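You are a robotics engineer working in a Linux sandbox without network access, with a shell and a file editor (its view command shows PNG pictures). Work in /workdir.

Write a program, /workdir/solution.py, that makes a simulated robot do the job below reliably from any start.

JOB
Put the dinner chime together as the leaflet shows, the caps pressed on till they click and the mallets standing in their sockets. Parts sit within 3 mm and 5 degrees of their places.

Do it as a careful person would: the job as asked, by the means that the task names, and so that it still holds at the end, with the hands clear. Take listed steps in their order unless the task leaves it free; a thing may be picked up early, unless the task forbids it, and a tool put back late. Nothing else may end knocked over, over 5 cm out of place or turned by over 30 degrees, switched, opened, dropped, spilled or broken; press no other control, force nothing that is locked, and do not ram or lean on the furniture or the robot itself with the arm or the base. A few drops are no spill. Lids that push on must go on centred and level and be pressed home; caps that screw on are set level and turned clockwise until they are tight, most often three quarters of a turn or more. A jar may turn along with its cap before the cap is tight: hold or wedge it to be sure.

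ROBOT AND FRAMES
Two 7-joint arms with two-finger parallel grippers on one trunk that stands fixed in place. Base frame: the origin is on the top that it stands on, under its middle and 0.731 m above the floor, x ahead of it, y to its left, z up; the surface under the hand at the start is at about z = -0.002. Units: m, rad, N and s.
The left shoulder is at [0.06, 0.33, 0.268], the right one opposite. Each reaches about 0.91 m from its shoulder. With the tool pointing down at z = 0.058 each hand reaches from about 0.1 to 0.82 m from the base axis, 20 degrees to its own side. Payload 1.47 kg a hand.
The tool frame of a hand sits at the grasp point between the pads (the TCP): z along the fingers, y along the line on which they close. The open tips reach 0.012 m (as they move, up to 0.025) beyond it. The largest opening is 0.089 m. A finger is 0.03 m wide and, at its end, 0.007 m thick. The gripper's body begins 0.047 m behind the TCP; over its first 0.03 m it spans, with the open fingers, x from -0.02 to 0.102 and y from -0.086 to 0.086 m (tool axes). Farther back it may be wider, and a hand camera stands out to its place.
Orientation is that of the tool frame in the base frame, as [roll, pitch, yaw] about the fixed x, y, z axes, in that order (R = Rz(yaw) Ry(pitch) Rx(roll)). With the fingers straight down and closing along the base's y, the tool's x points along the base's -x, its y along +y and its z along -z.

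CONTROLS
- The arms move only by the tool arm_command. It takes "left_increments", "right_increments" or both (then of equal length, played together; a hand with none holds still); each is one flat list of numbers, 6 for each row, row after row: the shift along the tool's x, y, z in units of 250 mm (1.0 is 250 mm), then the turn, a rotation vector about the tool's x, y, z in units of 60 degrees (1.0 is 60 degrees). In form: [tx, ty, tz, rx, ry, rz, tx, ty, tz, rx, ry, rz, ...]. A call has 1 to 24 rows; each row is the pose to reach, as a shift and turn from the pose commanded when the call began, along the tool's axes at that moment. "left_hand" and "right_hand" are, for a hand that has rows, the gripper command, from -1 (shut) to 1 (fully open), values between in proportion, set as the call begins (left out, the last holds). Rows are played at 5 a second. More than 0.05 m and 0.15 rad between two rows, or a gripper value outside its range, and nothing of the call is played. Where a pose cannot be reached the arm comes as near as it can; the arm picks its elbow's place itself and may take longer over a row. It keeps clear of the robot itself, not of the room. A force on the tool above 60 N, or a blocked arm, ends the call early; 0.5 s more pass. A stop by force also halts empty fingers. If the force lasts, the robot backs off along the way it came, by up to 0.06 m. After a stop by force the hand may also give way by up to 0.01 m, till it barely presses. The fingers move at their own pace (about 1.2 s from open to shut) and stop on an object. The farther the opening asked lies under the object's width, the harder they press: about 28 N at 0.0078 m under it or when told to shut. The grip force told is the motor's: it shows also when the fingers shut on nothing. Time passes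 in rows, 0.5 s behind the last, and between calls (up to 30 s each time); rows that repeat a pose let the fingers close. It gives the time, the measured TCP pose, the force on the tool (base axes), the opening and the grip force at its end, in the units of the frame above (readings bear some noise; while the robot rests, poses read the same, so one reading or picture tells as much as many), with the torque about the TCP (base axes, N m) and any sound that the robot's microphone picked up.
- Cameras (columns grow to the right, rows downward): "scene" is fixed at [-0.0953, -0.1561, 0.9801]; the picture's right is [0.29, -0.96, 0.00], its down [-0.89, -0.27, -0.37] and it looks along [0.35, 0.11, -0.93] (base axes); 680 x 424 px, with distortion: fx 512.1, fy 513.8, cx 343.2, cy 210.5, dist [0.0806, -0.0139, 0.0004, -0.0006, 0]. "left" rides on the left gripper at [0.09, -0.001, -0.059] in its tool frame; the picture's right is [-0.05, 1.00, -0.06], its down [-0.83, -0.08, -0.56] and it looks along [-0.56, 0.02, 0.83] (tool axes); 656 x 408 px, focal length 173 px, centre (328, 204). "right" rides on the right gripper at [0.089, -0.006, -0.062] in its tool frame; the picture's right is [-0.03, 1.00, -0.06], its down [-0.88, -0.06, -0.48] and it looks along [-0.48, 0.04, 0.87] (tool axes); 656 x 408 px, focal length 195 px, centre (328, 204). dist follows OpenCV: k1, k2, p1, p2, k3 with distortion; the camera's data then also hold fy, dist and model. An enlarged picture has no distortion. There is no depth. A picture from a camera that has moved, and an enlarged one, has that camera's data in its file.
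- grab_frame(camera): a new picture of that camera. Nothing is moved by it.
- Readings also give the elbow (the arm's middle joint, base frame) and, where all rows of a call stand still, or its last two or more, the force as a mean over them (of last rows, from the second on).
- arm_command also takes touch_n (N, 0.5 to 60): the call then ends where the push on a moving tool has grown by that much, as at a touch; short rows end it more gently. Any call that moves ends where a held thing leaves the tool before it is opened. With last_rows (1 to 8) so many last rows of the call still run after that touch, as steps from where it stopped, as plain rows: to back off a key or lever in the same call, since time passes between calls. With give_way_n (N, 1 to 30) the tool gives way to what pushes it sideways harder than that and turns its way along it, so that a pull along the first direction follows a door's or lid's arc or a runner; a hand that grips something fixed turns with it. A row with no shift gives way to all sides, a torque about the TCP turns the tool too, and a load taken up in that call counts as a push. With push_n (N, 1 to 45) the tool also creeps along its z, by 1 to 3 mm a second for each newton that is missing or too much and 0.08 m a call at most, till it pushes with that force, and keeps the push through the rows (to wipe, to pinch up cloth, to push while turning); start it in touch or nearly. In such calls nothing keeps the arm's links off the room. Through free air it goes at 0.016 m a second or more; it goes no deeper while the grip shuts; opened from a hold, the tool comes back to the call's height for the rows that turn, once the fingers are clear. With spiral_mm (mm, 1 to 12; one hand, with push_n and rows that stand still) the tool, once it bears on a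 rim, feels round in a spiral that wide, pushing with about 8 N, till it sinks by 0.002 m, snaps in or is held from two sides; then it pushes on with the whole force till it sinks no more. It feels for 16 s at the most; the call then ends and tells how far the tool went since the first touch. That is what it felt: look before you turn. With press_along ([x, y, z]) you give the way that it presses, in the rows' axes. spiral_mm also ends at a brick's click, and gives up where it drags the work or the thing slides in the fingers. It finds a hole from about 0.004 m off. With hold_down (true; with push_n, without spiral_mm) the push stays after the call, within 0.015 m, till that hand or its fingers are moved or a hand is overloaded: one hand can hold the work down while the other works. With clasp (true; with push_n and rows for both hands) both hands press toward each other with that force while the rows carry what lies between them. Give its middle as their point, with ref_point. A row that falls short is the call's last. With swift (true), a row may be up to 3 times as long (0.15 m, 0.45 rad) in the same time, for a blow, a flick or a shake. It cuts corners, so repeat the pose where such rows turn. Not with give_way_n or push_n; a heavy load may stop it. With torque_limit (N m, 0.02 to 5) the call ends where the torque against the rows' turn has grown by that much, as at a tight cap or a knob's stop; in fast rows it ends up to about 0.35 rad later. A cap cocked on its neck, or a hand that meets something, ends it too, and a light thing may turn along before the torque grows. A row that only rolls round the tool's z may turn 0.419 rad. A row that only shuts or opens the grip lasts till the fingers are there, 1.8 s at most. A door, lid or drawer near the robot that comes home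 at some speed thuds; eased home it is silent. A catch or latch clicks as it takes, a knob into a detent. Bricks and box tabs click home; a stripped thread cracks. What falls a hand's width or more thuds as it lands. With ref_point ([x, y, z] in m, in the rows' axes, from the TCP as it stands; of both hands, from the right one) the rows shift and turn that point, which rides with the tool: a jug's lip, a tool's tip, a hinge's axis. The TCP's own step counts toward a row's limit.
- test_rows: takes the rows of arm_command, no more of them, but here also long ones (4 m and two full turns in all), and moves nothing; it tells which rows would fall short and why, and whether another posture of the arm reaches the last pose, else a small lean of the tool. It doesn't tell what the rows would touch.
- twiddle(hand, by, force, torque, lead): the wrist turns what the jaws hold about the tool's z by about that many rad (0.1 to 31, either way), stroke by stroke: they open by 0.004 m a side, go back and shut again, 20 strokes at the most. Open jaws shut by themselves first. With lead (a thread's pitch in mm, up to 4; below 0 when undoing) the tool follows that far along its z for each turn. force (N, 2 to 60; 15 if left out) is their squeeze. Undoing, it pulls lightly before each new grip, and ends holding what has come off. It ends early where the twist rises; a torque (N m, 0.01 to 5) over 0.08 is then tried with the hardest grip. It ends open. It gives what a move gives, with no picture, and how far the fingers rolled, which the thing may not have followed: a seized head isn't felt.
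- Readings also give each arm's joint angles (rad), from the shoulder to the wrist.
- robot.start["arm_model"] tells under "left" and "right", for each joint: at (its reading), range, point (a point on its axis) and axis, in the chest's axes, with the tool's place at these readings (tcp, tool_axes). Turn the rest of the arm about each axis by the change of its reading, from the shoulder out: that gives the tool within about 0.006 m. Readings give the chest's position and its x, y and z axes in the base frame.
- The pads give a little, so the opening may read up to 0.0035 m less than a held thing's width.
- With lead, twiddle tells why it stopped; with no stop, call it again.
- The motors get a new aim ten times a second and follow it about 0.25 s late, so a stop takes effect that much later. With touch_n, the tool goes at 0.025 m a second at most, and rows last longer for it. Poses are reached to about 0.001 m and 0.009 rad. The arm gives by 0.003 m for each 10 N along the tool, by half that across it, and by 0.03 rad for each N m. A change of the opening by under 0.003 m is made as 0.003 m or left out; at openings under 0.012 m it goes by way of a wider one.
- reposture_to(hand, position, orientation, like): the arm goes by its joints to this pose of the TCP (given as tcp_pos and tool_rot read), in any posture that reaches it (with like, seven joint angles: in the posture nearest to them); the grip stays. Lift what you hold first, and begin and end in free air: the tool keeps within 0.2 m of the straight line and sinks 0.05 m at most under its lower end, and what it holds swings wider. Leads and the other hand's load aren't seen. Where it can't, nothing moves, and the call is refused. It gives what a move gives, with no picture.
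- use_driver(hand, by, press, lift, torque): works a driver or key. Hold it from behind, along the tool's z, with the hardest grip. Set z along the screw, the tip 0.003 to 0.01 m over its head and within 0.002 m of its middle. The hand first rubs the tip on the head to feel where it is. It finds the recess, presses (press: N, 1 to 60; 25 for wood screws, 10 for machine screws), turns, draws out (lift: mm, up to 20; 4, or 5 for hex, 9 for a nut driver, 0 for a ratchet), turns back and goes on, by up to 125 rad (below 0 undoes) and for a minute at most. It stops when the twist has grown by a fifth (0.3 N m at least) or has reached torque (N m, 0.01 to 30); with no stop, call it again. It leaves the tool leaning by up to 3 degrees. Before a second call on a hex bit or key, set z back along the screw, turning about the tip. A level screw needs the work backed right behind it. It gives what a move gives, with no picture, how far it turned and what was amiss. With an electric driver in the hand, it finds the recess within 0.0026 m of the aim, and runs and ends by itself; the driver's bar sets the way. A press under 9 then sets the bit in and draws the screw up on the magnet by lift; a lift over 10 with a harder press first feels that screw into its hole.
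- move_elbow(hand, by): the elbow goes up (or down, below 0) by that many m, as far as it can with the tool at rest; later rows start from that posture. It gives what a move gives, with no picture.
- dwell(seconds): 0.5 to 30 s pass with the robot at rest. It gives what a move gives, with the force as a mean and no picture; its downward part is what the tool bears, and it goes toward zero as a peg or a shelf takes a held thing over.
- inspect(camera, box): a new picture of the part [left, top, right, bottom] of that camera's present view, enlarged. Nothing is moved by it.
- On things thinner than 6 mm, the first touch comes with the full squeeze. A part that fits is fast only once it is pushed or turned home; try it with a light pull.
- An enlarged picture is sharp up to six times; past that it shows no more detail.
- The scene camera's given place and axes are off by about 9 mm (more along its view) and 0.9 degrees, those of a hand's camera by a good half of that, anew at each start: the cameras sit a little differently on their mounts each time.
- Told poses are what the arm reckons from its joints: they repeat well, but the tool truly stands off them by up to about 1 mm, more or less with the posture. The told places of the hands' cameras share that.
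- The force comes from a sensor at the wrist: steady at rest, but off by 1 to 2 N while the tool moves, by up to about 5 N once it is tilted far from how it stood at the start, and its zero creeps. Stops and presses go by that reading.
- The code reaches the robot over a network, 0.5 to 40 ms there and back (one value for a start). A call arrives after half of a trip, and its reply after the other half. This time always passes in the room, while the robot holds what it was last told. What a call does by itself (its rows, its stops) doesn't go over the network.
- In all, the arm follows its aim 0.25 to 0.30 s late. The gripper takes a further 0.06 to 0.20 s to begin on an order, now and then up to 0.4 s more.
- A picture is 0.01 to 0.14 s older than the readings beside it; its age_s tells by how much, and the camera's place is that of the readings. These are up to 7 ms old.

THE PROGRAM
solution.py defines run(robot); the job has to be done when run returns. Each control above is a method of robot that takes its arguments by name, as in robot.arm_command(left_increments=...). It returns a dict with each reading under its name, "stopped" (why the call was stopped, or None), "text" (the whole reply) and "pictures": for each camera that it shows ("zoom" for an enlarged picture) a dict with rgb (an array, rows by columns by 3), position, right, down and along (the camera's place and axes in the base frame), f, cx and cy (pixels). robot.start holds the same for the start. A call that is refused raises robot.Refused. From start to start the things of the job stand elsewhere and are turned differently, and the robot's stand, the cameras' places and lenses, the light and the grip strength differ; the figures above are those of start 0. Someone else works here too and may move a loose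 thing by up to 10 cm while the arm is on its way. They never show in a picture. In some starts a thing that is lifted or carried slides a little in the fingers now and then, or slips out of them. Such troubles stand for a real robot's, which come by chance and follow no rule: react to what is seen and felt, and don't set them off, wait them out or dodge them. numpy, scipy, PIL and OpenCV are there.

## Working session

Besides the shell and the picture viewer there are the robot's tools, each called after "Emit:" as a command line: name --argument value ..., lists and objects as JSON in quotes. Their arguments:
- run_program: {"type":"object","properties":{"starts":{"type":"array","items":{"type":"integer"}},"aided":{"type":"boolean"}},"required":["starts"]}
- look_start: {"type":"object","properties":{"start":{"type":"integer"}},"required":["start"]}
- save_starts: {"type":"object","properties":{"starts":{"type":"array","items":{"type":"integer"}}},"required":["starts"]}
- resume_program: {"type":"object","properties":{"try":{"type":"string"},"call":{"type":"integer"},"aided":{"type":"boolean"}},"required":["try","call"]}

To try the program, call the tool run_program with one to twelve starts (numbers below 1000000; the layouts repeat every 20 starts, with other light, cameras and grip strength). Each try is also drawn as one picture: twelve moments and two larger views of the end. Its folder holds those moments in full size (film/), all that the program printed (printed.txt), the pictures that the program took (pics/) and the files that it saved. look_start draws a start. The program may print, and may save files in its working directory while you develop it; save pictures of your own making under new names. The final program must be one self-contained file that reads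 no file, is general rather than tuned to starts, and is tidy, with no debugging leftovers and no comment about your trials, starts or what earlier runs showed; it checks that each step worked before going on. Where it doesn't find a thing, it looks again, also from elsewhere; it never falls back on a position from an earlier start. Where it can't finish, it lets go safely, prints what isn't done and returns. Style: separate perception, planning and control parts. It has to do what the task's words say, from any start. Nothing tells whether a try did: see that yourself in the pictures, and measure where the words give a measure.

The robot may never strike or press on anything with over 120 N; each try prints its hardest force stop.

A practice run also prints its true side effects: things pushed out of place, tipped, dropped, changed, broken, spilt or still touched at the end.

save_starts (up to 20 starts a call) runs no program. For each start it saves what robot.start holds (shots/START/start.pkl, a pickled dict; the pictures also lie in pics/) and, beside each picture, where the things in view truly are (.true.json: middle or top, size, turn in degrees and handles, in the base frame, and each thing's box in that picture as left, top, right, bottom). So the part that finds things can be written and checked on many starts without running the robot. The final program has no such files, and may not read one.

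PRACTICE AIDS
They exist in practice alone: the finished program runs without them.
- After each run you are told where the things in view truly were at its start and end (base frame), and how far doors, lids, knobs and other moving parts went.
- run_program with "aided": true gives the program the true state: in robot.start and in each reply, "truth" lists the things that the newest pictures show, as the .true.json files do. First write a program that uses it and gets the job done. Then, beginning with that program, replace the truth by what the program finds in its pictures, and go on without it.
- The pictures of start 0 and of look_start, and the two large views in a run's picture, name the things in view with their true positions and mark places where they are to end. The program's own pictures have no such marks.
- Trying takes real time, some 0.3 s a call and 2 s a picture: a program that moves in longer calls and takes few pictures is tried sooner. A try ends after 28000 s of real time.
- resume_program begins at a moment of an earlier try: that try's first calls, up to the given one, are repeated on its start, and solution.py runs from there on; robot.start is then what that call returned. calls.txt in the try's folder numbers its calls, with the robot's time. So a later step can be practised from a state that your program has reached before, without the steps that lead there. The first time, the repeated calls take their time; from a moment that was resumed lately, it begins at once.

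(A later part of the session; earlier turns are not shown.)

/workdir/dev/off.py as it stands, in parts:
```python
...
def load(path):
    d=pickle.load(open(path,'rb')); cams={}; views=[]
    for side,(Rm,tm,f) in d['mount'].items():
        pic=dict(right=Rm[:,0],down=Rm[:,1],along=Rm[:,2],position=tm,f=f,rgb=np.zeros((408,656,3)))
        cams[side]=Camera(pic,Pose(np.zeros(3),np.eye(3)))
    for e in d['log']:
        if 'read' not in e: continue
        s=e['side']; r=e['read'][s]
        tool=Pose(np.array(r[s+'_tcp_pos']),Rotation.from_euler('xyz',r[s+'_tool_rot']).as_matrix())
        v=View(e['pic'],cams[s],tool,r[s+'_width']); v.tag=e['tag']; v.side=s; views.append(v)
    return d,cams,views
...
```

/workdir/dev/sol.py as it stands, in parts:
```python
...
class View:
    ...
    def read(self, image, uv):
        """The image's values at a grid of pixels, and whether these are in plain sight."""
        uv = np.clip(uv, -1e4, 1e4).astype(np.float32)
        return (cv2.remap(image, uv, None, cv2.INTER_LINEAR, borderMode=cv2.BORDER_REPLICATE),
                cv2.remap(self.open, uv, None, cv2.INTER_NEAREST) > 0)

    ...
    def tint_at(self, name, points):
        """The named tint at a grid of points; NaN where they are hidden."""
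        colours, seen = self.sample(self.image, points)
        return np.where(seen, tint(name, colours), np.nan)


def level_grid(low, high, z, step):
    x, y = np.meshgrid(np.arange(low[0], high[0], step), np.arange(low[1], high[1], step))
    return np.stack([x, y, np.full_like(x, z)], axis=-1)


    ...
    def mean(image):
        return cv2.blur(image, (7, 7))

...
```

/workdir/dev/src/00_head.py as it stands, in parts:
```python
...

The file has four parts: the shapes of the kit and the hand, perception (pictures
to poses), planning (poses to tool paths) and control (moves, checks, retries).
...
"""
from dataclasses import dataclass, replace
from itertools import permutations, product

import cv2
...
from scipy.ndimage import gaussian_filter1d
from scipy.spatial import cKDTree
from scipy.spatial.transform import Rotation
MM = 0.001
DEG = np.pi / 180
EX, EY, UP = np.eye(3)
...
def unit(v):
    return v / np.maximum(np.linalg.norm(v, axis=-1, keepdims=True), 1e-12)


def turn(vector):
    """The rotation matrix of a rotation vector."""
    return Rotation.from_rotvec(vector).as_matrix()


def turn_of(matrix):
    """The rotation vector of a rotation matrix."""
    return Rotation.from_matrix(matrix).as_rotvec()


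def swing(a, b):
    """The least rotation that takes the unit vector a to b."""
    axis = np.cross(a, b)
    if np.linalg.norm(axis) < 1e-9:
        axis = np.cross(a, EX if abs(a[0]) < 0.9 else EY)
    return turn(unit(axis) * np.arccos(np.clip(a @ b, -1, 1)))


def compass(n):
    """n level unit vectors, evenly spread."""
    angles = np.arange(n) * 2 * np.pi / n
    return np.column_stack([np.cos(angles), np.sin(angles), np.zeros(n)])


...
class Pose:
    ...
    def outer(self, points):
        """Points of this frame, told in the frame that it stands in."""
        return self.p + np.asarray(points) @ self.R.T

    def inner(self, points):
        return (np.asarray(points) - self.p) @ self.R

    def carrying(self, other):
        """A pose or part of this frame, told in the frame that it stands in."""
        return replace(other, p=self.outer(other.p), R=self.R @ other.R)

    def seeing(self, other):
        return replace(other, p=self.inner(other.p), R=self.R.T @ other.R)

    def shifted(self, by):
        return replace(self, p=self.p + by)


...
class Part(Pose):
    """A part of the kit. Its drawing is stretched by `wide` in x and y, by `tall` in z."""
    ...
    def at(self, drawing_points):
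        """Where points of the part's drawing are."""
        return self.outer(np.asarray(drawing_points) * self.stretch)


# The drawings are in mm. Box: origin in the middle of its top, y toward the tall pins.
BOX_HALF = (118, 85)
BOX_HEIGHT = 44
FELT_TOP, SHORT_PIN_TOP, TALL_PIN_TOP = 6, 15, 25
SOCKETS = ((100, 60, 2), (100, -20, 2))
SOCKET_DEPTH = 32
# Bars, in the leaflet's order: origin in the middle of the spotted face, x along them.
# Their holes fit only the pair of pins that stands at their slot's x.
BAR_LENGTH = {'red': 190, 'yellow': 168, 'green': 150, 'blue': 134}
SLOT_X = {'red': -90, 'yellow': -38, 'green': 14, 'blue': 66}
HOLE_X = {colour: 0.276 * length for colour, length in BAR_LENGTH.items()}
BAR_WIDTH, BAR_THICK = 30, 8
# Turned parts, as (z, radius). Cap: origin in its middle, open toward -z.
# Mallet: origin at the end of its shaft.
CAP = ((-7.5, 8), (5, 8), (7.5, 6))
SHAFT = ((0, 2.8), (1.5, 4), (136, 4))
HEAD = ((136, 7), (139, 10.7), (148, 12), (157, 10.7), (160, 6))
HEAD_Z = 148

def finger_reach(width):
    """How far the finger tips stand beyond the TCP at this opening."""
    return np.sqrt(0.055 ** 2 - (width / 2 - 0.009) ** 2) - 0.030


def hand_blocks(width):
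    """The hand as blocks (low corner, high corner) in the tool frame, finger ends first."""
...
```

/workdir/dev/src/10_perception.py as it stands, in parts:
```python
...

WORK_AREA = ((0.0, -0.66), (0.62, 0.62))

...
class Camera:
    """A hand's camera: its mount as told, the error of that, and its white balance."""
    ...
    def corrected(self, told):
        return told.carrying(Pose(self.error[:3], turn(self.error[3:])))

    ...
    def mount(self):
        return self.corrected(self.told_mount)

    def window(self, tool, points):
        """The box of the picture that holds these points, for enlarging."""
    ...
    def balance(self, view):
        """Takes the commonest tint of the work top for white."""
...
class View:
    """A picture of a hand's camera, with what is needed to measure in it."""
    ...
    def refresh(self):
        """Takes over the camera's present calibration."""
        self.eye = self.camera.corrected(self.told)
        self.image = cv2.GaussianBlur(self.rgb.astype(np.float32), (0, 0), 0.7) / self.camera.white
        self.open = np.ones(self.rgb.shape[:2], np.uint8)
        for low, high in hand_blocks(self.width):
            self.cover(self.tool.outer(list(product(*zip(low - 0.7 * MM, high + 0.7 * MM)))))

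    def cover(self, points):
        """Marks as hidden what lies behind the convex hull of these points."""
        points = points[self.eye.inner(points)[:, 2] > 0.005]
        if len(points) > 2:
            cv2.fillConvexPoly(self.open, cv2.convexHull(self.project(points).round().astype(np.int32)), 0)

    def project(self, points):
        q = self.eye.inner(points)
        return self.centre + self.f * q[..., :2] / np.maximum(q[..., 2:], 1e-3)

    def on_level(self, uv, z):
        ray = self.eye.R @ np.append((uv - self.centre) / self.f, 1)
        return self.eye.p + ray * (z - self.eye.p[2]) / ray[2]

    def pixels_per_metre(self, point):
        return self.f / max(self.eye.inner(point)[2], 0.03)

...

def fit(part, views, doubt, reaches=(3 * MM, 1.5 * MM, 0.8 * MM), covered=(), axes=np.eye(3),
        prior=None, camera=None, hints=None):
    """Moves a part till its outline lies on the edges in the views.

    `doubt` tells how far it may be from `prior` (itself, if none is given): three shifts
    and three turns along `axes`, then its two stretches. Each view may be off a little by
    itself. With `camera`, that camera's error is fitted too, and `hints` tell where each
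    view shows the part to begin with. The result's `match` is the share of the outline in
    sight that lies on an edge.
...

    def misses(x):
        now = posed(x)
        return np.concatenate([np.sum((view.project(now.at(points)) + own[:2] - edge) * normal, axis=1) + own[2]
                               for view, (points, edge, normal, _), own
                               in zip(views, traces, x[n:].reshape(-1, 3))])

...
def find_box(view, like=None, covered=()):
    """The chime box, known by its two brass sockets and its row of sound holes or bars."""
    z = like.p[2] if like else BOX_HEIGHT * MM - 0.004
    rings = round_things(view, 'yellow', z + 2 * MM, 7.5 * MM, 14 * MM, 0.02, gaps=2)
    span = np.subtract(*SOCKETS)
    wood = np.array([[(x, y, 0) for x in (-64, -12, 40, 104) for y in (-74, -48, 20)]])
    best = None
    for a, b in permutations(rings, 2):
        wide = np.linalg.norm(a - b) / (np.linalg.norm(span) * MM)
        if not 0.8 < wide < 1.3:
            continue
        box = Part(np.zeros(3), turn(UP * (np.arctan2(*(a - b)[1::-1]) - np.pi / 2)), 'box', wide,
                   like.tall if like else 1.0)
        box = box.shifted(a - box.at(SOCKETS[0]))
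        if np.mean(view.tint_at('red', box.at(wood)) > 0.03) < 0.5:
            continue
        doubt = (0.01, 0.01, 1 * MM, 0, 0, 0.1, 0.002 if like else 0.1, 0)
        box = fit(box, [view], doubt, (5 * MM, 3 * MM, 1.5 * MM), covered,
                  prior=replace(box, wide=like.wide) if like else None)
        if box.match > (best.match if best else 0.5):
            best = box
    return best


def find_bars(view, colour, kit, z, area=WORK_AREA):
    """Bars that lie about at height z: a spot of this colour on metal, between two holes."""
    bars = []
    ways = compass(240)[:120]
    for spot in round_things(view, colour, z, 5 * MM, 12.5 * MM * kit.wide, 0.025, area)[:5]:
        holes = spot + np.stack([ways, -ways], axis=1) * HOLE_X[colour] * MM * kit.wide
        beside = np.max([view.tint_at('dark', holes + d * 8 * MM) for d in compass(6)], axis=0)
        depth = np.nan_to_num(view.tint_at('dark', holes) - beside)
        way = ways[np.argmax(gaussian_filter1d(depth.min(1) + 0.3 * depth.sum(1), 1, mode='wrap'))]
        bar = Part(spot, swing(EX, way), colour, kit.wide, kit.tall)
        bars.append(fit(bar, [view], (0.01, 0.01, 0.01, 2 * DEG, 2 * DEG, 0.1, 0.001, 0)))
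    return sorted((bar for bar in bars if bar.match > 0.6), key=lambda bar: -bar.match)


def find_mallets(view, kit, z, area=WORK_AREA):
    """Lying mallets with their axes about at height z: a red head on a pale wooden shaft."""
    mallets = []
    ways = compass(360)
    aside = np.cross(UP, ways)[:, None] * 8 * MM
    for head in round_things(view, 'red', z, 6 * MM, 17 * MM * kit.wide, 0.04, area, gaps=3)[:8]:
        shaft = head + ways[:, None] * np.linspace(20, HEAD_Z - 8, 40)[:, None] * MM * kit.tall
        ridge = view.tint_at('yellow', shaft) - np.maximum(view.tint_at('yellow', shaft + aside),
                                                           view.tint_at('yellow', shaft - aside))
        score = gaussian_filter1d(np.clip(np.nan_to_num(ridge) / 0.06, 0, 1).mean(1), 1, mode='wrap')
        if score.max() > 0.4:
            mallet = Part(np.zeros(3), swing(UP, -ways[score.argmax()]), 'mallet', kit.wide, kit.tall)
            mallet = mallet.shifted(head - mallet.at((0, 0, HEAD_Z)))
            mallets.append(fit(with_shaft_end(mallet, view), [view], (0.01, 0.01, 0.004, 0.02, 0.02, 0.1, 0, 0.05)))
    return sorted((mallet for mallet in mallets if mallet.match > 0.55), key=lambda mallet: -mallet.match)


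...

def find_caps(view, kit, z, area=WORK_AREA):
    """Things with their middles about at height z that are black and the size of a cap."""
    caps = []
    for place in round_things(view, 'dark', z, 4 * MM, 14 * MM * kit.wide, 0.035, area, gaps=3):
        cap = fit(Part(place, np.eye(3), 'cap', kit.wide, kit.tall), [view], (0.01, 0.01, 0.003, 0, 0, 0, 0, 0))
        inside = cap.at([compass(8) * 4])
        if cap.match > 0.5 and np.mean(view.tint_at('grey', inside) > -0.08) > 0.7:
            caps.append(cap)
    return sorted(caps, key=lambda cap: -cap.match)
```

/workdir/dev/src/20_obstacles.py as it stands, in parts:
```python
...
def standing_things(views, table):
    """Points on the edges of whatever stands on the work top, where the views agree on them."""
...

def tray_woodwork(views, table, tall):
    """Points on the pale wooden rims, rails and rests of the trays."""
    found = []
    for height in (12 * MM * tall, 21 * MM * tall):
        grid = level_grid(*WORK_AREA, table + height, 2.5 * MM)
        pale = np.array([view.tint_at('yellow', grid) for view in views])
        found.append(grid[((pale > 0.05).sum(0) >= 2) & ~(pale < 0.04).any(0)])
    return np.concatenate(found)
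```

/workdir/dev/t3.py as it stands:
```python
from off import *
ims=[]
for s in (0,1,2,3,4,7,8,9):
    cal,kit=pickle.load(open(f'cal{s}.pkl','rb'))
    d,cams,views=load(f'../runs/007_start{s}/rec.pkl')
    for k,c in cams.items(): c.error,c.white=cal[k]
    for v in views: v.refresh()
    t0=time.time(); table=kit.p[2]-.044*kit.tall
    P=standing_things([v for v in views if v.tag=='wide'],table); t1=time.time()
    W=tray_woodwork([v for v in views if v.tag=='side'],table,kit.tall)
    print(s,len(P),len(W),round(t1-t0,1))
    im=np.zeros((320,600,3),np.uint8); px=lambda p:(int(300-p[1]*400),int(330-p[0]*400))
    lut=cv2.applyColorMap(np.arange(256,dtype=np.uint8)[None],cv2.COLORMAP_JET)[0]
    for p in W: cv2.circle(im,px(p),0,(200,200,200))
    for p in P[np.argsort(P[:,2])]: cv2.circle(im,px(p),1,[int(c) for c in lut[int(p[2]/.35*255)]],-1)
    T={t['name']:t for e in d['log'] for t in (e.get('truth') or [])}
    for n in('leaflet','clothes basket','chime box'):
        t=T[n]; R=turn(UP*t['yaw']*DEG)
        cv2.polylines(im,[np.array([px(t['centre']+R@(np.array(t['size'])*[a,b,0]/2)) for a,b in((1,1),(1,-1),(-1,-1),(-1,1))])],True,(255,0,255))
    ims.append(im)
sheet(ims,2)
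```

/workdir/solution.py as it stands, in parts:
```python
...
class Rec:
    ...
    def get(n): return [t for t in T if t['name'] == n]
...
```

```bash
cd /workdir/dev; python - <<'E'
s=open('src/20_obstacles.py').read()
i=s.index('def tray_woodwork')
s=s[:i]+'''def leaflet_sheet(points, table):
    """Points all over the leaflet: the leaning plane that holds most of the given points."""
    normals = np.array([turn(UP * heading) @ turn(EY * lean) @ -EX for heading, lean
                        in product(np.arange(-30, 31, 2) * DEG, np.arange(16, 48, 2) * DEG)])
    tallies = np.array([gaussian_filter1d(np.histogram(points @ normal, 300, (-0.9, 0))[0] * 1.0, 1)
                        for normal in normals])
    best, shelf = np.unravel_index(tallies.argmax(), tallies.shape)
    normal, offset = normals[best], -0.9 + (shelf + 0.5) * 3 * MM
    across = unit(np.cross(UP, normal))
    upward = np.cross(normal, across)
    spots = np.sort(points[abs(points @ normal - offset) < 6 * MM] @ across)
    spots = max(np.split(spots, np.flatnonzero(np.diff(spots) > 0.03) + 1), key=len)
    if len(spots) < 100:
        return np.zeros((0, 3))
    foot = normal * offset + upward * (table - offset * normal[2]) / upward[2]
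    sheet = level_grid((spots[0] - 0.02, 0), (spots[-1] + 0.02, 0.38), 0, 3 * MM).reshape(-1, 3)
    return Pose(foot, np.column_stack([across, upward, normal])).outer(sheet)


def clutter(views, table, box):
    """Points on the leaflet and on the other big things that stand round the work."""
    points = standing_things(views, table)
    points = points[(abs(box.inner(points) / box.stretch)[:, :2] > np.add(BOX_HALF, 25)).any(1)]
    low = points[(points[:, 2] > table + 0.045) & (points[:, 2] < table + 0.15)]
    if len(low):
        tree = cKDTree(low)
        group = connected_components(tree.sparse_distance_matrix(tree, 0.012), directed=False)[1]
        low = low[np.bincount(group)[group] >= 120]
    return np.concatenate([leaflet_sheet(points, table), low])


def tray_woodwork(views, table, tall, area):
    """Points on the pale wooden rims, rails and rests of the trays."""
    found = []
    for height in (12.5 * MM * tall, 20 * MM * tall):
        grid = level_grid(*area, table + height, 1.4 * MM)
        pale = np.array([view.tint_at('yellow', grid) for view in views])
        found.append(grid[((pale > 0.05).sum(0) >= 2) & ~(pale < 0.04).any(0)])
    return np.concatenate(found)


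'''
open('src/20_obstacles.py','w').write(s)
s=open('src/00_head.py').read()
s=s.replace("from scipy.spatial import cKDTree","from scipy.sparse.csgraph import connected_components\nfrom scipy.spatial import cKDTree")
open('src/00_head.py','w').write(s)
s=open('t3.py').read()
s=s.replace("standing_things([v for v in views if v.tag=='wide'],table)","clutter([v for v in views if v.tag=='wide'],table,kit)").replace("table,kit.tall)","table,kit.tall,WORK_AREA)")
open('t3.py','w').write(s)
E
python t3.py
```

```text
0 20556 37891 2.7
1 16929 17863 2.5
2 19933 72692 2.6
3 20642 44643 2.5
4 19410 38771 2.5
7 23815 29951 2.7
8 22470 44939 2.7
9 20766 37487 2.6
```

View /workdir/dev/a.png

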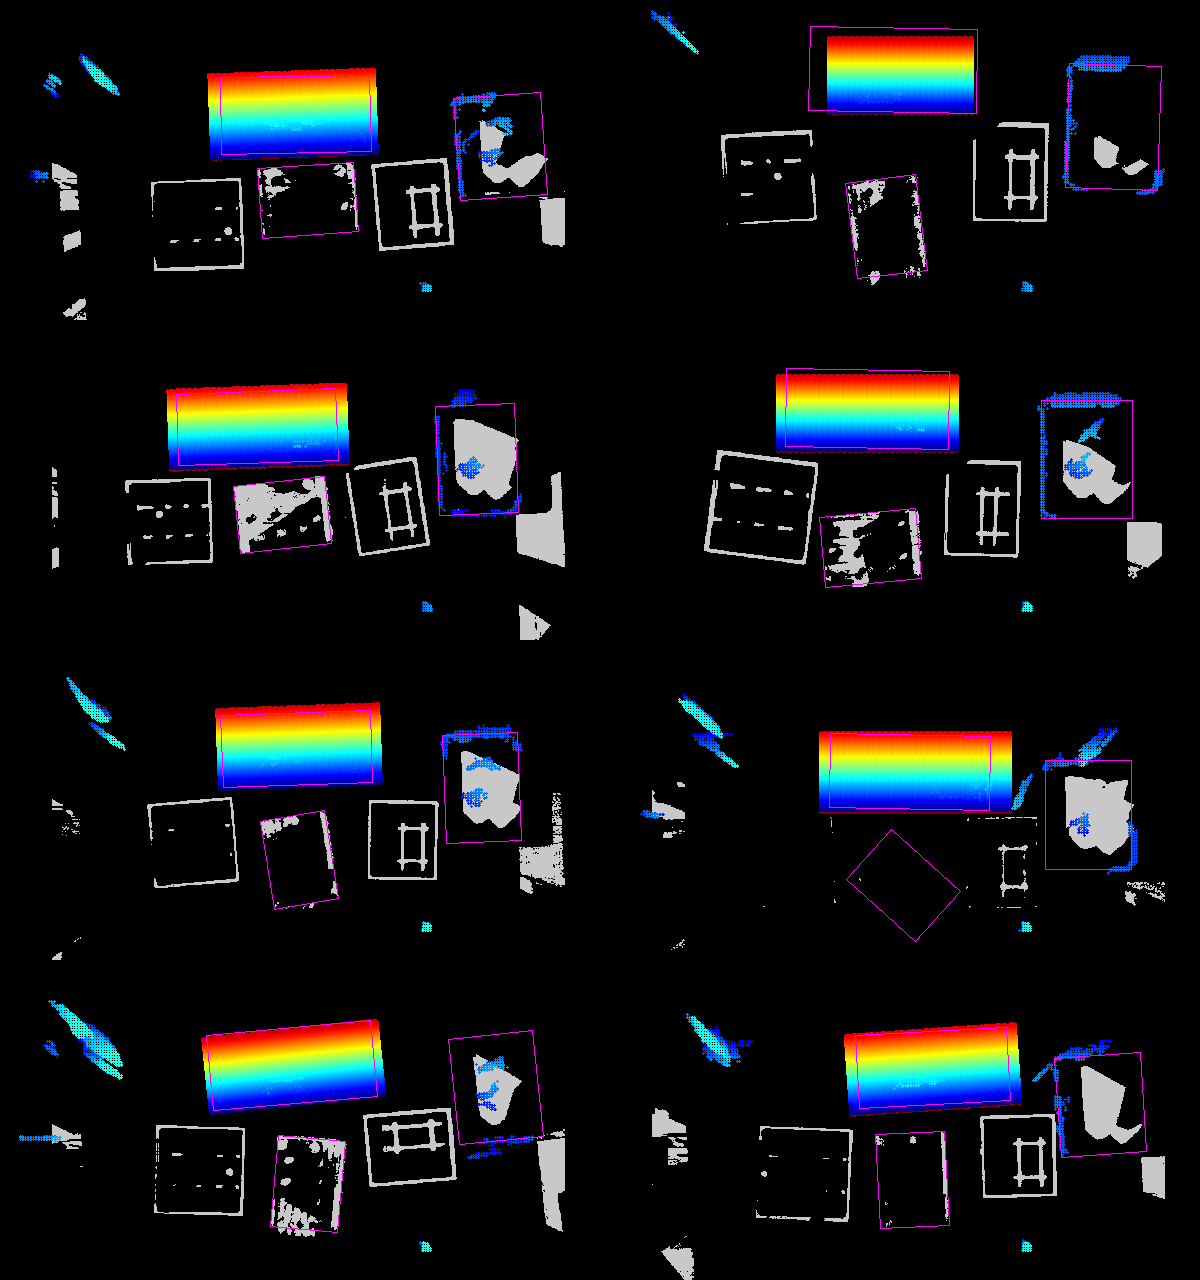

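```bash
cd /workdir/dev; python - <<'E'
s=open('src/00_head.py').read()
s=s.replace("from dataclasses import dataclass, replace\nfrom itertools import permutations, product","from dataclasses import dataclass, replace\nfrom functools import cache\nfrom itertools import combinations, permutations, product")
s=s.replace('''def compass(n):''','''def bearing(v):
    """The angle of a vector about the vertical."""
    return np.arctan2(v[..., 1], v[..., 0])


def wrapped(angle):
    return (angle + np.pi) % (2 * np.pi) - np.pi


def distance(a, b):
    return np.linalg.norm(a - b, axis=-1)


def lattice(low, high, step):
    """Points all over the faces of a block."""
    lines = [np.linspace(a, b, int(np.ceil((b - a) / step)) + 1) for a, b in zip(low, high)]
    points = np.stack(np.meshgrid(*lines), axis=-1).reshape(-1, 3)
    return points[((points == low) | (points == high)).any(1)]


def compass(n):''')
s=s.replace('''        return self.outer(np.asarray(drawing_points) * self.stretch)

''','''        return self.outer(np.asarray(drawing_points) * self.stretch)

    @property
    def mark(self):
        """The point by which the part is spotted: a bar's spot, a cap's middle, a mallet's head."""
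        return self.at((0, 0, HEAD_Z if self.kind == 'mallet' else 0))

    @property
    def girth(self):
        """Its width where the fingers take it."""
        return {'cap': 2 * CAP[0][1], 'mallet': 2 * SHAFT[-1][1]}.get(self.kind, BAR_WIDTH) * self.wide * MM

    @property
    def skin(self):
        return self.at(drawing_skin(self.kind))

''')
s=s.replace("SOCKET_DEPTH = 32\n","")
i=s.index("def finger_reach")
s=s[:i]+'''@dataclass(frozen=True)
class Seat:
    """Where a part's origin ends in the box's drawing, and how far above that it first meets the box."""
    name: str
    kind: str
    place: tuple
    entry: float

    def part(self, box, spin=0.0):
        return Part(box.at(self.place), box.R @ turn(UP * (np.pi / 2 + spin)), self.kind, box.wide, box.tall)


BAR_SEATS = [Seat(f'the {colour} bar', colour, (x, 0, FELT_TOP + BAR_THICK), TALL_PIN_TOP - FELT_TOP)
             for colour, x in SLOT_X.items()]
CAP_SEATS = [Seat(f'the cap of the {colour} bar', 'cap', (x, HOLE_X[colour], 23.6), 9)
             for colour, x in SLOT_X.items()]
MALLET_SEATS = [Seat(f'the {which} mallet', 'mallet', (x, y, z - 32), 32)
                for which, (x, y, z) in zip(('first', 'second'), SOCKETS)]


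@cache
def drawing_skin(kind):
    """Points close together all over a part's drawing; of the box, over what faces up."""
    def block(low, high):
        return lattice(low, high, 1.2)

    def turned(profile):
        z, radius = np.transpose([(profile[0][0], 0), *profile, (profile[-1][0], 0)])
        way = np.append(0, np.cumsum(np.hypot(np.diff(z), np.diff(radius))))
        return np.concatenate([compass(48) * np.interp(s, way, radius) + UP * np.interp(s, way, z)
                               for s in np.arange(0, way[-1], 1.2)])

    if kind == 'box':
        x, y = np.add(BOX_HALF, 4)
        pins = [turned(((FELT_TOP, 10), (FELT_TOP, 2.5), (top, 2.5))) + (SLOT_X[colour], sign * HOLE_X[colour], 0)
                for colour, (sign, top) in product(SLOT_X, ((-1, SHORT_PIN_TOP), (1, TALL_PIN_TOP)))]
        return np.concatenate([block((-x, -y, 0), (x, y, 0))] + pins)
    if kind in BAR_LENGTH:
        x, y = BAR_LENGTH[kind] / 2, BAR_WIDTH / 2
        return block((-x, -y, -BAR_THICK), (x, y, 0))
    return turned(CAP if kind == 'cap' else SHAFT + HEAD)


MAX_OPENING = 0.089
PAD_HALF = 0.015
# Behind the fingers, in the tool frame: the camera, its stalk, the motor and the wrist.
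WRIST_BLOCKS = np.array([((0.075, -0.026, -0.095), (0.120, 0.022, -0.050)),
                         ((0.020, -0.015, -0.150), (0.115, 0.015, -0.090)),
                         ((-0.038, -0.053, -0.150), (0.038, 0.053, -0.080)),
                         ((-0.050, -0.050, -0.290), (0.050, 0.050, -0.150))])


'''+s[i:]
open('src/00_head.py','w').write(s)

s=open('src/10_perception.py').read()
s=s.replace("WORK_AREA = ((0.0, -0.66), (0.62, 0.62))","WORK_AREA = ((0.0, -0.66), (0.66, 0.66))")
a=s.index("def fit(part"); b=s.index("    def misses(x):")
s=s[:a]+'''def fit(part, views, doubt, reaches=(3 * MM, 1.5 * MM, 0.8 * MM), covered=(), frame=None,
        cameras=(), hints=None):
    """Moves a part till its outline lies on the edges in the views.

    `doubt` tells how far off it may be: three shifts and three turns in `frame` (the base's
    axes at its origin, if none is given), then its two stretches. Each view may be off a
    little by itself. The errors of `cameras` are fitted too. `hints` tell where each view
    shows the part to begin with. The result's `match` is the share of the outline in sight
    that lies on an edge.
    """
    frame = frame or Pose(part.p, np.eye(3))
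    local = frame.seeing(part)
    spread = list(doubt) + ([4 * MM] * 3 + [0.6 * DEG] * 3) * len(cameras)
    n = len(spread)
    for view in views:
        spread += [0.25 * MM * view.pixels_per_metre(part.p)] * 2 + [0.4]
    spread = np.maximum(spread, 1e-7)
    x = np.concatenate([np.zeros(8), *(camera.error for camera in cameras), np.zeros(3 * len(views))])

    def posed(x):
        for camera, error in zip(cameras, x[8:n].reshape(-1, 6)):
            camera.error = error.copy()
        for view in views if cameras else ():
            view.eye = view.camera.corrected(view.told)
        moved = frame.carrying(Pose(x[:3], turn(x[3:6])).carrying(local))
        return replace(moved, wide=part.wide + x[6], tall=part.tall + x[7])

'''+s[b:]
s=s.replace('''        box = fit(box, [view], doubt, (5 * MM, 3 * MM, 1.5 * MM), covered,
                  prior=replace(box, wide=like.wide) if like else None)''','''        box = fit(replace(box, wide=(like or box).wide), [view], doubt, (5 * MM, 3 * MM, 1.5 * MM), covered,
                  hints=[box])''')
s=s.replace("turn(UP * (np.arctan2(*(a - b)[1::-1]) - np.pi / 2)), 'box', wide,\n                   like.tall if like else 1.0)","turn(UP * (bearing(a - b) - np.pi / 2)), 'box', wide, like.tall if like else 1.0)")
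s=s.replace("def find_bars(view, colour, kit, z, area=WORK_AREA)","def spot_bars(colour, view, kit, z, area)")
s=s.replace("def find_mallets(view, kit, z, area=WORK_AREA)","def spot_mallets(view, kit, z, area)")
s=s.replace("def find_caps(view, kit, z, area=WORK_AREA)","def spot_caps(view, kit, z, area)")
s=s.replace("    return sorted((bar for bar in bars if bar.match > 0.6), key=lambda bar: -bar.match)","    return bars")
s=s.replace("    return sorted((mallet for mallet in mallets if mallet.match > 0.55), key=lambda mallet: -mallet.match)","    return mallets")
s=s.replace("        if cap.match > 0.5 and np.mean(","        if np.mean(")
s=s.replace("    return sorted(caps, key=lambda cap: -cap.match)\n",'''    return caps


def spot(kind, view, kit, z, area):
    """What looks like a part of this kind in one view, with its mark about at height z."""
    if kind in BAR_LENGTH:
        parts = spot_bars(kind, view, kit, z, area)
    else:
        parts = (spot_caps if kind == 'cap' else spot_mallets)(view, kit, z, area)
    return [part for part in parts if part.match > 0.3]


def meeting(eyes, marks):
    """Where two lines of sight come nearest to each other, and the gap between them there."""
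    rays = unit(np.subtract(marks, eyes))
    lengths = np.linalg.lstsq(rays.T * (1, -1), eyes[1] - eyes[0], rcond=None)[0]
    ends = eyes + rays * lengths[:, None]
    return ends.mean(0), distance(*ends)


def measured(part, views):
    """The whole pose of a loose part whose mark is known, from two views."""
    shift = (5 * MM,) * 3
    if part.kind == 'mallet':
        return fit(part, views, (*shift, 0.1, 0.1, 0, 0, 0.05), frame=Pose(part.mark, part.R))
    if part.kind != 'cap':
        return fit(part, views, (*shift, 3 * DEG, 6 * DEG, 0.1, 0.002, 0), frame=Pose(part.p, part.R))
    standing = fit(part, views, (*shift, 0, 0, 0, 0.005, 0.01))
    if standing.match > 0.92:
        return standing
    lying = [fit(replace(part, R=swing(UP, way)), views, (*shift, 0.02, 0.02, 0.3, 0.005, 0.01))
             for way in compass(12)]
    return max([standing] + lying, key=lambda cap: cap.match)


def find_parts(kind, views, kit, levels, area):
    """The parts of a kind on which two views agree, the clearest first.

    They are sought with their marks about at the heights `levels`.
    """
    sightings = [(view, part) for view, z in product(views, levels) for part in spot(kind, view, kit, z, area)]
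    sightings.sort(key=lambda sighting: -sighting[1].match)
    parts, tried = [], []
    for (view, part), (other_view, other) in combinations(sightings, 2):
        if view is other_view:
            continue
        mark, gap = meeting(np.array([view.eye.p, other_view.eye.p]), [part.mark, other.mark])
        if (gap > 4 * MM or not min(levels) - 0.025 < mark[2] < max(levels) + 0.025
                or any(distance(mark, known.mark) < 0.012 for known in parts)
                or sum(distance(mark, earlier) < 0.012 for earlier in tried) > 2):
            continue
        tried.append(mark)
        if kind == 'mallet':
            part = replace(part, tall=part.tall * distance(mark, view.eye.p) / distance(part.mark, view.eye.p))
        part = measured(part.shifted(mark - part.mark), [view, other_view])
        if part.match > 0.7:
            parts.append(part)
    return sorted(parts, key=lambda part: -part.match)
''')
s=s.replace('''    def on_level(self, uv, z):
        ray = self.eye.R @ np.append((uv - self.centre) / self.f, 1)
        return self.eye.p + ray * (z - self.eye.p[2]) / ray[2]

''','')
open('src/10_perception.py','w').write(s)
E
cat > src/30_planning.py <<'E'
# =============================================================================
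# Planning: what is known of the bench, and the room that it leaves
# =============================================================================

NO_POINTS = np.zeros((0, 3))


def hand_skin(width):
    """Points all over the hand, in the tool frame: those of the finger ends, and the others."""
    blocks = hand_blocks(width)
    return (np.concatenate([lattice(*block, 4 * MM) for block in blocks[:4]]),
            np.concatenate([lattice(*block, 10 * MM) for block in blocks[4:]]
                           + [lattice(*block, 16 * MM) for block in WRIST_BLOCKS]))


class Relief:
    """A map of heights, made of points on the things that stand on a floor."""
    CORNER, EXTENT = np.array([-0.3, -0.9]), np.array([1.3, 1.8])

    def __init__(self, points, floor, step):
        self.step = step
        self.heights = np.full(np.ceil(self.EXTENT / step).astype(int), floor, np.float32)
        np.maximum.at(self.heights.ravel(), self.cells(points), points[:, 2])
        self.grown = {}

    def cells(self, points):
        index = ((points[..., :2] - self.CORNER) / self.step).astype(int)
        return np.ravel_multi_index(np.moveaxis(index, -1, 0), self.heights.shape, mode='clip')

    def depths(self, pose, skin, margins):
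        """How deep a skin in this pose dips into the relief, widened by each of the margins."""
        points = pose.outer(skin)
        cells = self.cells(points)
        for margin in set(margins) - set(self.grown):
            size = 2 * round(margin / self.step) + 1
            disc = cv2.getStructuringElement(cv2.MORPH_ELLIPSE, (size, size))
            self.grown[margin] = cv2.dilate(self.heights, disc).ravel()
        return np.array([(self.grown[margin][cells] - points[:, 2]).max() for margin in margins])


class Room:
    """The room for the hand among the things that are known well, those known roughly and the robot's posts."""

    def __init__(self, things, rough, posts, floor):
        self.fine = Relief(things, floor, 1.5 * MM)
        self.coarse = Relief(things, floor, 4 * MM)
        self.rough = Relief(rough, -1, 5 * MM)
        self.posts = Relief(posts, -1, 5 * MM)

    def crowding(self, poses, width):
        """For each tool pose, a cost that grows as the hand comes nearer to things."""
        fingers, rest = hand_skin(width)
        whole = np.concatenate([fingers[::4], rest])
        # relief, skin, margins in mm, the share of them that is also wanted above, their costs
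        rules = [(self.fine, fingers, (0, 1.5, 3, 6), 0.15, (100, 8, 3, 1)),
                 (self.coarse, rest, (4, 8, 16, 28), 0.7, (100, 8, 3, 1)),
                 (self.rough, whole, (0, 10, 20, 35), 1, (20, 8, 4, 2)),
                 (self.posts, whole, (0, 15, 30), 0, (20, 4, 1))]
        costs = np.zeros(len(poses))
        for relief, skin, margins, above, weights in rules:
            margins = np.multiply(margins, MM)
            depths = np.array([relief.depths(pose, skin, margins) for pose in poses]) + above * margins
            costs += np.clip(depths / (1.5 * MM), 0, 1) @ weights
        return costs

    def lift(self, poses, skin):
        """How much higher than through these poses a skin has to pass to be well clear of all."""
        return max(0, *(relief.depths(pose, skin, [margin])[0] + above for pose, (relief, margin, above)
                        in product(poses, ((self.coarse, 0.016, 0.012), (self.rough, 0.025, 0.03)))))


class Bench:
    """All that has been seen on the work top, and what has been put in its seat."""

    def __init__(self, feet):
        self.box = None
        self.loose = []
        self.filled = []
        self.woodwork = self.clutter = NO_POINTS
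        disc = np.concatenate([compass(96) * radius for radius in np.arange(0, 0.056, 4 * MM)])
        self.posts = np.concatenate([disc + (x, y, 0.3) for x, y in feet])

    @property
    def table(self):
        return self.box.at((0, 0, -BOX_HEIGHT))[2]

    @property
    def covered(self):
        return [seat.kind for seat in self.filled if seat in BAR_SEATS]

    def levels(self, kind, everywhere):
        """The heights of the mark of a part on its tray, or of one that may lie anywhere."""
        if kind in BAR_LENGTH:
            heights = (20, 8, 32, 48, 60, 72)
        else:
            heights = (11, 32, 52, 66) if kind == 'cap' else (19, 38, 56, 72)
        return [self.table + height * MM * self.box.tall for height in heights[:None if everywhere else 1]]

    def room(self, taking=None):
        """The room for a hand that is to take this loose part, or none."""
        if self.box is None:
            return Room(NO_POINTS, NO_POINTS, self.posts, 0)
        parts = [self.box, *(seat.part(self.box) for seat in self.filled), *self.loose]
        things = np.concatenate([self.woodwork] + [part.skin for part in parts if part is not taking])
        floor = self.table
        if taking and taking.kind not in BAR_LENGTH:
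            floor = taking.skin[:, 2].min()
        return Room(things, self.clutter, self.posts, floor)


# =============================================================================
# Planning: the arm's joints and the ways between poses
# =============================================================================

def pointing(heading, tilt=0.0):
    """Tool axes: fingers down and camera facing `heading`, then tilted so that the camera rises."""
    return turn(UP * heading) @ np.diag([-1.0, 1.0, -1.0]) @ turn(EY * tilt)


class Linkage:
    """An arm's chain of joints, to foresee how it would stand at a tool pose."""

    def __init__(self, model, chest):
        self.at = np.array(model['at'])
        self.points, self.axes = chest.outer(model['point']), unit(np.array(model['axis']) @ chest.R.T)
        self.tool = chest.carrying(Pose(np.array(model['tcp']), np.transpose(model['tool_axes'])))
        self.shoulder = self.points[0]
        self.wrist_sense = -np.sign(self.axes[6] @ self.tool.R[:, 2])

    def forward(self, joints):
        """The tool's places, axes and Jacobians at rows of joint angles."""
        R, shift = np.tile(np.eye(3), (len(joints), 1, 1)), np.zeros((len(joints), 3))
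        hinges = []
        for point, axis, angles in zip(self.points, self.axes, (joints - self.at).T):
            hinges.append((R @ point + shift, R @ axis))
            R = R @ turn(angles[:, None] * axis)
            shift = hinges[-1][0] - R @ point
        tcp = R @ self.tool.p + shift
        columns = [np.hstack([np.cross(axis, tcp - point), axis]) for point, axis in hinges]
        return tcp, R @ self.tool.R, np.stack(columns, axis=-1)

    def postures(self, poses):
        """The joint angles, elbow up, at these tool poses, and by how much they miss them."""
        places, axes = np.array([pose.p for pose in poses]), np.array([pose.R for pose in poses])
        azimuth = bearing(places - 0.25 * axes[:, :, 2] - self.shoulder)
        joints = np.tile([0, -0.3, 0, 2.1, 0, 1.3, 0], (len(poses), 1))
        joints[:, 0] = azimuth * self.axes[0, 2]
        joints[:, 6] = (bearing(axes[:, :, 0]) - azimuth) * self.wrist_sense
        for _ in range(25):
            tcp, R, slopes = self.forward(joints)
            slopes[:, :, 2] = 0
            miss = np.hstack([places - tcp, turn_of(axes @ R.transpose(0, 2, 1))])
            back = slopes.transpose(0, 2, 1)
            step = (back @ np.linalg.solve(slopes @ back + 1e-4 * np.eye(6), miss[..., None]))[..., 0]
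            joints += step / np.maximum(1, abs(step).max(1, keepdims=True) / 0.3)
        joints[:, 6] = wrapped(joints[:, 6])
        return joints, np.linalg.norm(miss, axis=1)

    def strain(self, poses, present):
        """For each tool pose, a cost that grows toward the joints' limits and with the way there."""
        joints, miss = self.postures(poses)
        low, high = (-2, -1.2, -1, 0.6, -1.2, 0.5, -2.4), (2, 1.2, 1, 2.8, 1.2, 2.4, 2.4)
        excess = abs(joints - np.clip(joints, low, high))
        return 30 * (excess ** 2).sum(1) + 0.3 * abs(joints - present).sum(1) + 300 * (miss > 0.003)


def between(a, b, shift_step, turn_step):
    """Poses on the straight way from a to b, with b but without a."""
    spin = turn_of(b.R @ a.R.T)
    n = int(max(distance(a.p, b.p) / shift_step, np.linalg.norm(spin) / turn_step)) + 1
    return [Pose(a.p + (b.p - a.p) * k / n, turn(spin * k / n) @ a.R) for k in range(1, n + 1)]


def arc(linkage, start, joints, goal):
    """Poses from start to goal, round the shoulder, on which the wrist turns within its range."""
    def polar(pose):
        offset, lean = pose.p - linkage.shoulder, swing(-UP, pose.R[:, 2])
        return np.r_[bearing(offset), np.hypot(*offset[:2]), offset[2],
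                     bearing(-lean.T @ pose.R[:, 0]), turn_of(lean)]

    a, b = polar(start), polar(goal)
    wanted = (linkage.postures([goal])[0][0, 6] - joints[6]) * linkage.wrist_sense + b[0] - a[0]
    b[3] = a[3] + wanted + wrapped(b[3] - a[3] - wanted)
    change = abs(b - a)
    way = np.linalg.norm(change[:3] * (max(a[1], b[1]), 1, 1))
    n = int(max(way / 0.035, (change[3] + np.linalg.norm(change[4:])) / 0.13)) + 2
    return [Pose(linkage.shoulder + turn(UP * azimuth) @ (radius, 0, z), turn(lean) @ pointing(heading))
            for azimuth, radius, z, heading, *lean in np.linspace(a, b, n)]


def route(linkage, start, joints, goal, room, skin):
    """The way up, across and down from start to goal on which a skin clears all things.

    The poses at its corners come three times, as the arm would cut them otherwise.
    """
    top = max(start.p[2], goal.p[2])
    level = [pose.shifted(UP * (top - pose.p[2])) for pose in (start, goal)]
    across = arc(linkage, level[0], joints, level[1])
    lift = room.lift(across, skin)
    across = [pose.shifted(UP * lift) for pose in across]
    return across[:1] * 2 + across + across[-1:] * 2 + [goal]


# =============================================================================
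# Planning: where to look from, how to grip and how to put down
# =============================================================================

def vantage(camera, point, reach, heading, tilt):
    """The tool pose from which the camera sees a point past the fingers, `reach` away."""
    R = pointing(heading, tilt)
    return Pose(point - R @ (turn(-14 * DEG * EY) @ UP * reach + camera.mount.p), R)


@dataclass(frozen=True, eq=False)
class Grip:
    """A tool pose that pinches a point, the fingers' opening on the way in, and a cost for being second best."""
    tool: Pose
    point: np.ndarray
    opening: float
    cost: float


def pinch(part, point, R, aside, sink, play, cost):
    """The grip that has a point `aside` of the pads' middle and their lower corners `sink` under it."""
    corner = PAD_HALF * abs(R[2, 0]) + aside * R[2, 0]
    depth = (sink - corner) / -R[2, 2]
    tool = Pose(point - R @ (aside, 0, finger_reach(part.girth) - depth), R)
    return Grip(tool, point, part.girth + 2 * play, cost + max(0, 6 - play / MM))


def bar_grips(bar):
    """Across the bar, near its middle."""
    for flip, tilt, along, share, play in product((0, np.pi), (0, -12), (0, -14, 14), (1.2, 0.75), (6, 4, 2.5)):
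        yield pinch(bar, bar.at((along, 0, 0)), bar.R @ pointing(flip, tilt * DEG), 0,
                    (share * BAR_THICK + abs(tilt) / 10) * MM * bar.tall, play * MM,
                    abs(tilt) / 2 + abs(along) / 4 + 8 * (1.2 - share))


def cap_grips(cap):
    """Round a standing cap from above, with its rim left free."""
    holds = ((0, 0), (0, -8), (0, 8), (-15, 5), (-28, 8), (15, -5))
    for heading, (tilt, aside), play in product(np.arange(0, 360, 15), holds, (7, 3)):
        yield pinch(cap, cap.p, pointing(heading * DEG, tilt * DEG), aside * MM,
                    (4 + abs(tilt) / 22) * MM * cap.tall, play * MM, abs(tilt) / 8 + abs(aside) / 3)


def tipping_grips(cap):
    """A cap that has to be tipped over, at the pads' edge that will come to be lowest."""
    lying = abs(cap.R[2, 2]) < 0.7
    for skew, tilt, play in product((0, -12, 12) if lying else range(0, 360, 15), (-8, 0), (7, 3)):
        yield pinch(cap, cap.p, pointing(bearing(-cap.R[:, 2]) + skew * DEG, tilt * DEG), -8 * MM,
                    cap.p[2] - cap.skin[:, 2].min() - 1.5 * MM, play * MM, lying * abs(skew) / 4)


def mallet_grips(mallet):
    """By the shaft below the head, leaning over the head, so that a quarter turn stands it up."""
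    to_head = mallet.R[:, 2]
    slope = swing(unit(to_head * (1, 1, 0)), to_head)
    leans = {40: 0, 50: 1, 32: 2, -28: 4}
    for tilt, roll, gap, sink in product(leans, (0, -10, 10, -20, 20), (44, 52, 60, 70), (9, 7, 5.5)):
        R = turn(to_head * roll * DEG) @ slope @ pointing(bearing(to_head * np.sign(tilt)), tilt * DEG)
        yield pinch(mallet, mallet.mark - to_head * gap * MM, R, -8 * MM * np.sign(tilt), sink * MM,
                    (6 - abs(roll) / 10) * MM, leans[tilt] + abs(roll) / 10 + abs(gap - 52) / 10 + 1.5 * (9 - sink))


def stands(cap):
    return cap.R[2, 2] > 0.9


def grips(part):
    if part.kind == 'cap':
        return list(cap_grips(part) if stands(part) else tipping_grips(part))
    return list(mallet_grips(part) if part.kind == 'mallet' else bar_grips(part))


def release_opening(part):
    """An opening that frees a part, and lets a mallet's head pass."""
    return part.girth + {'cap': 0.012, 'mallet': 0.030}.get(part.kind, 0.008)


def tool_for(load, goal):
    """The tool pose that brings a load, given in the tool frame, to the pose `goal`."""
    return goal.carrying(load.seeing(Pose(np.zeros(3), np.eye(3))))


def seatings(seat, box):
    """The poses that a part may have in its seat."""
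    return [seat.part(box, spin * DEG) for spin in range(0, 360, 180 if seat in BAR_SEATS else 15)]


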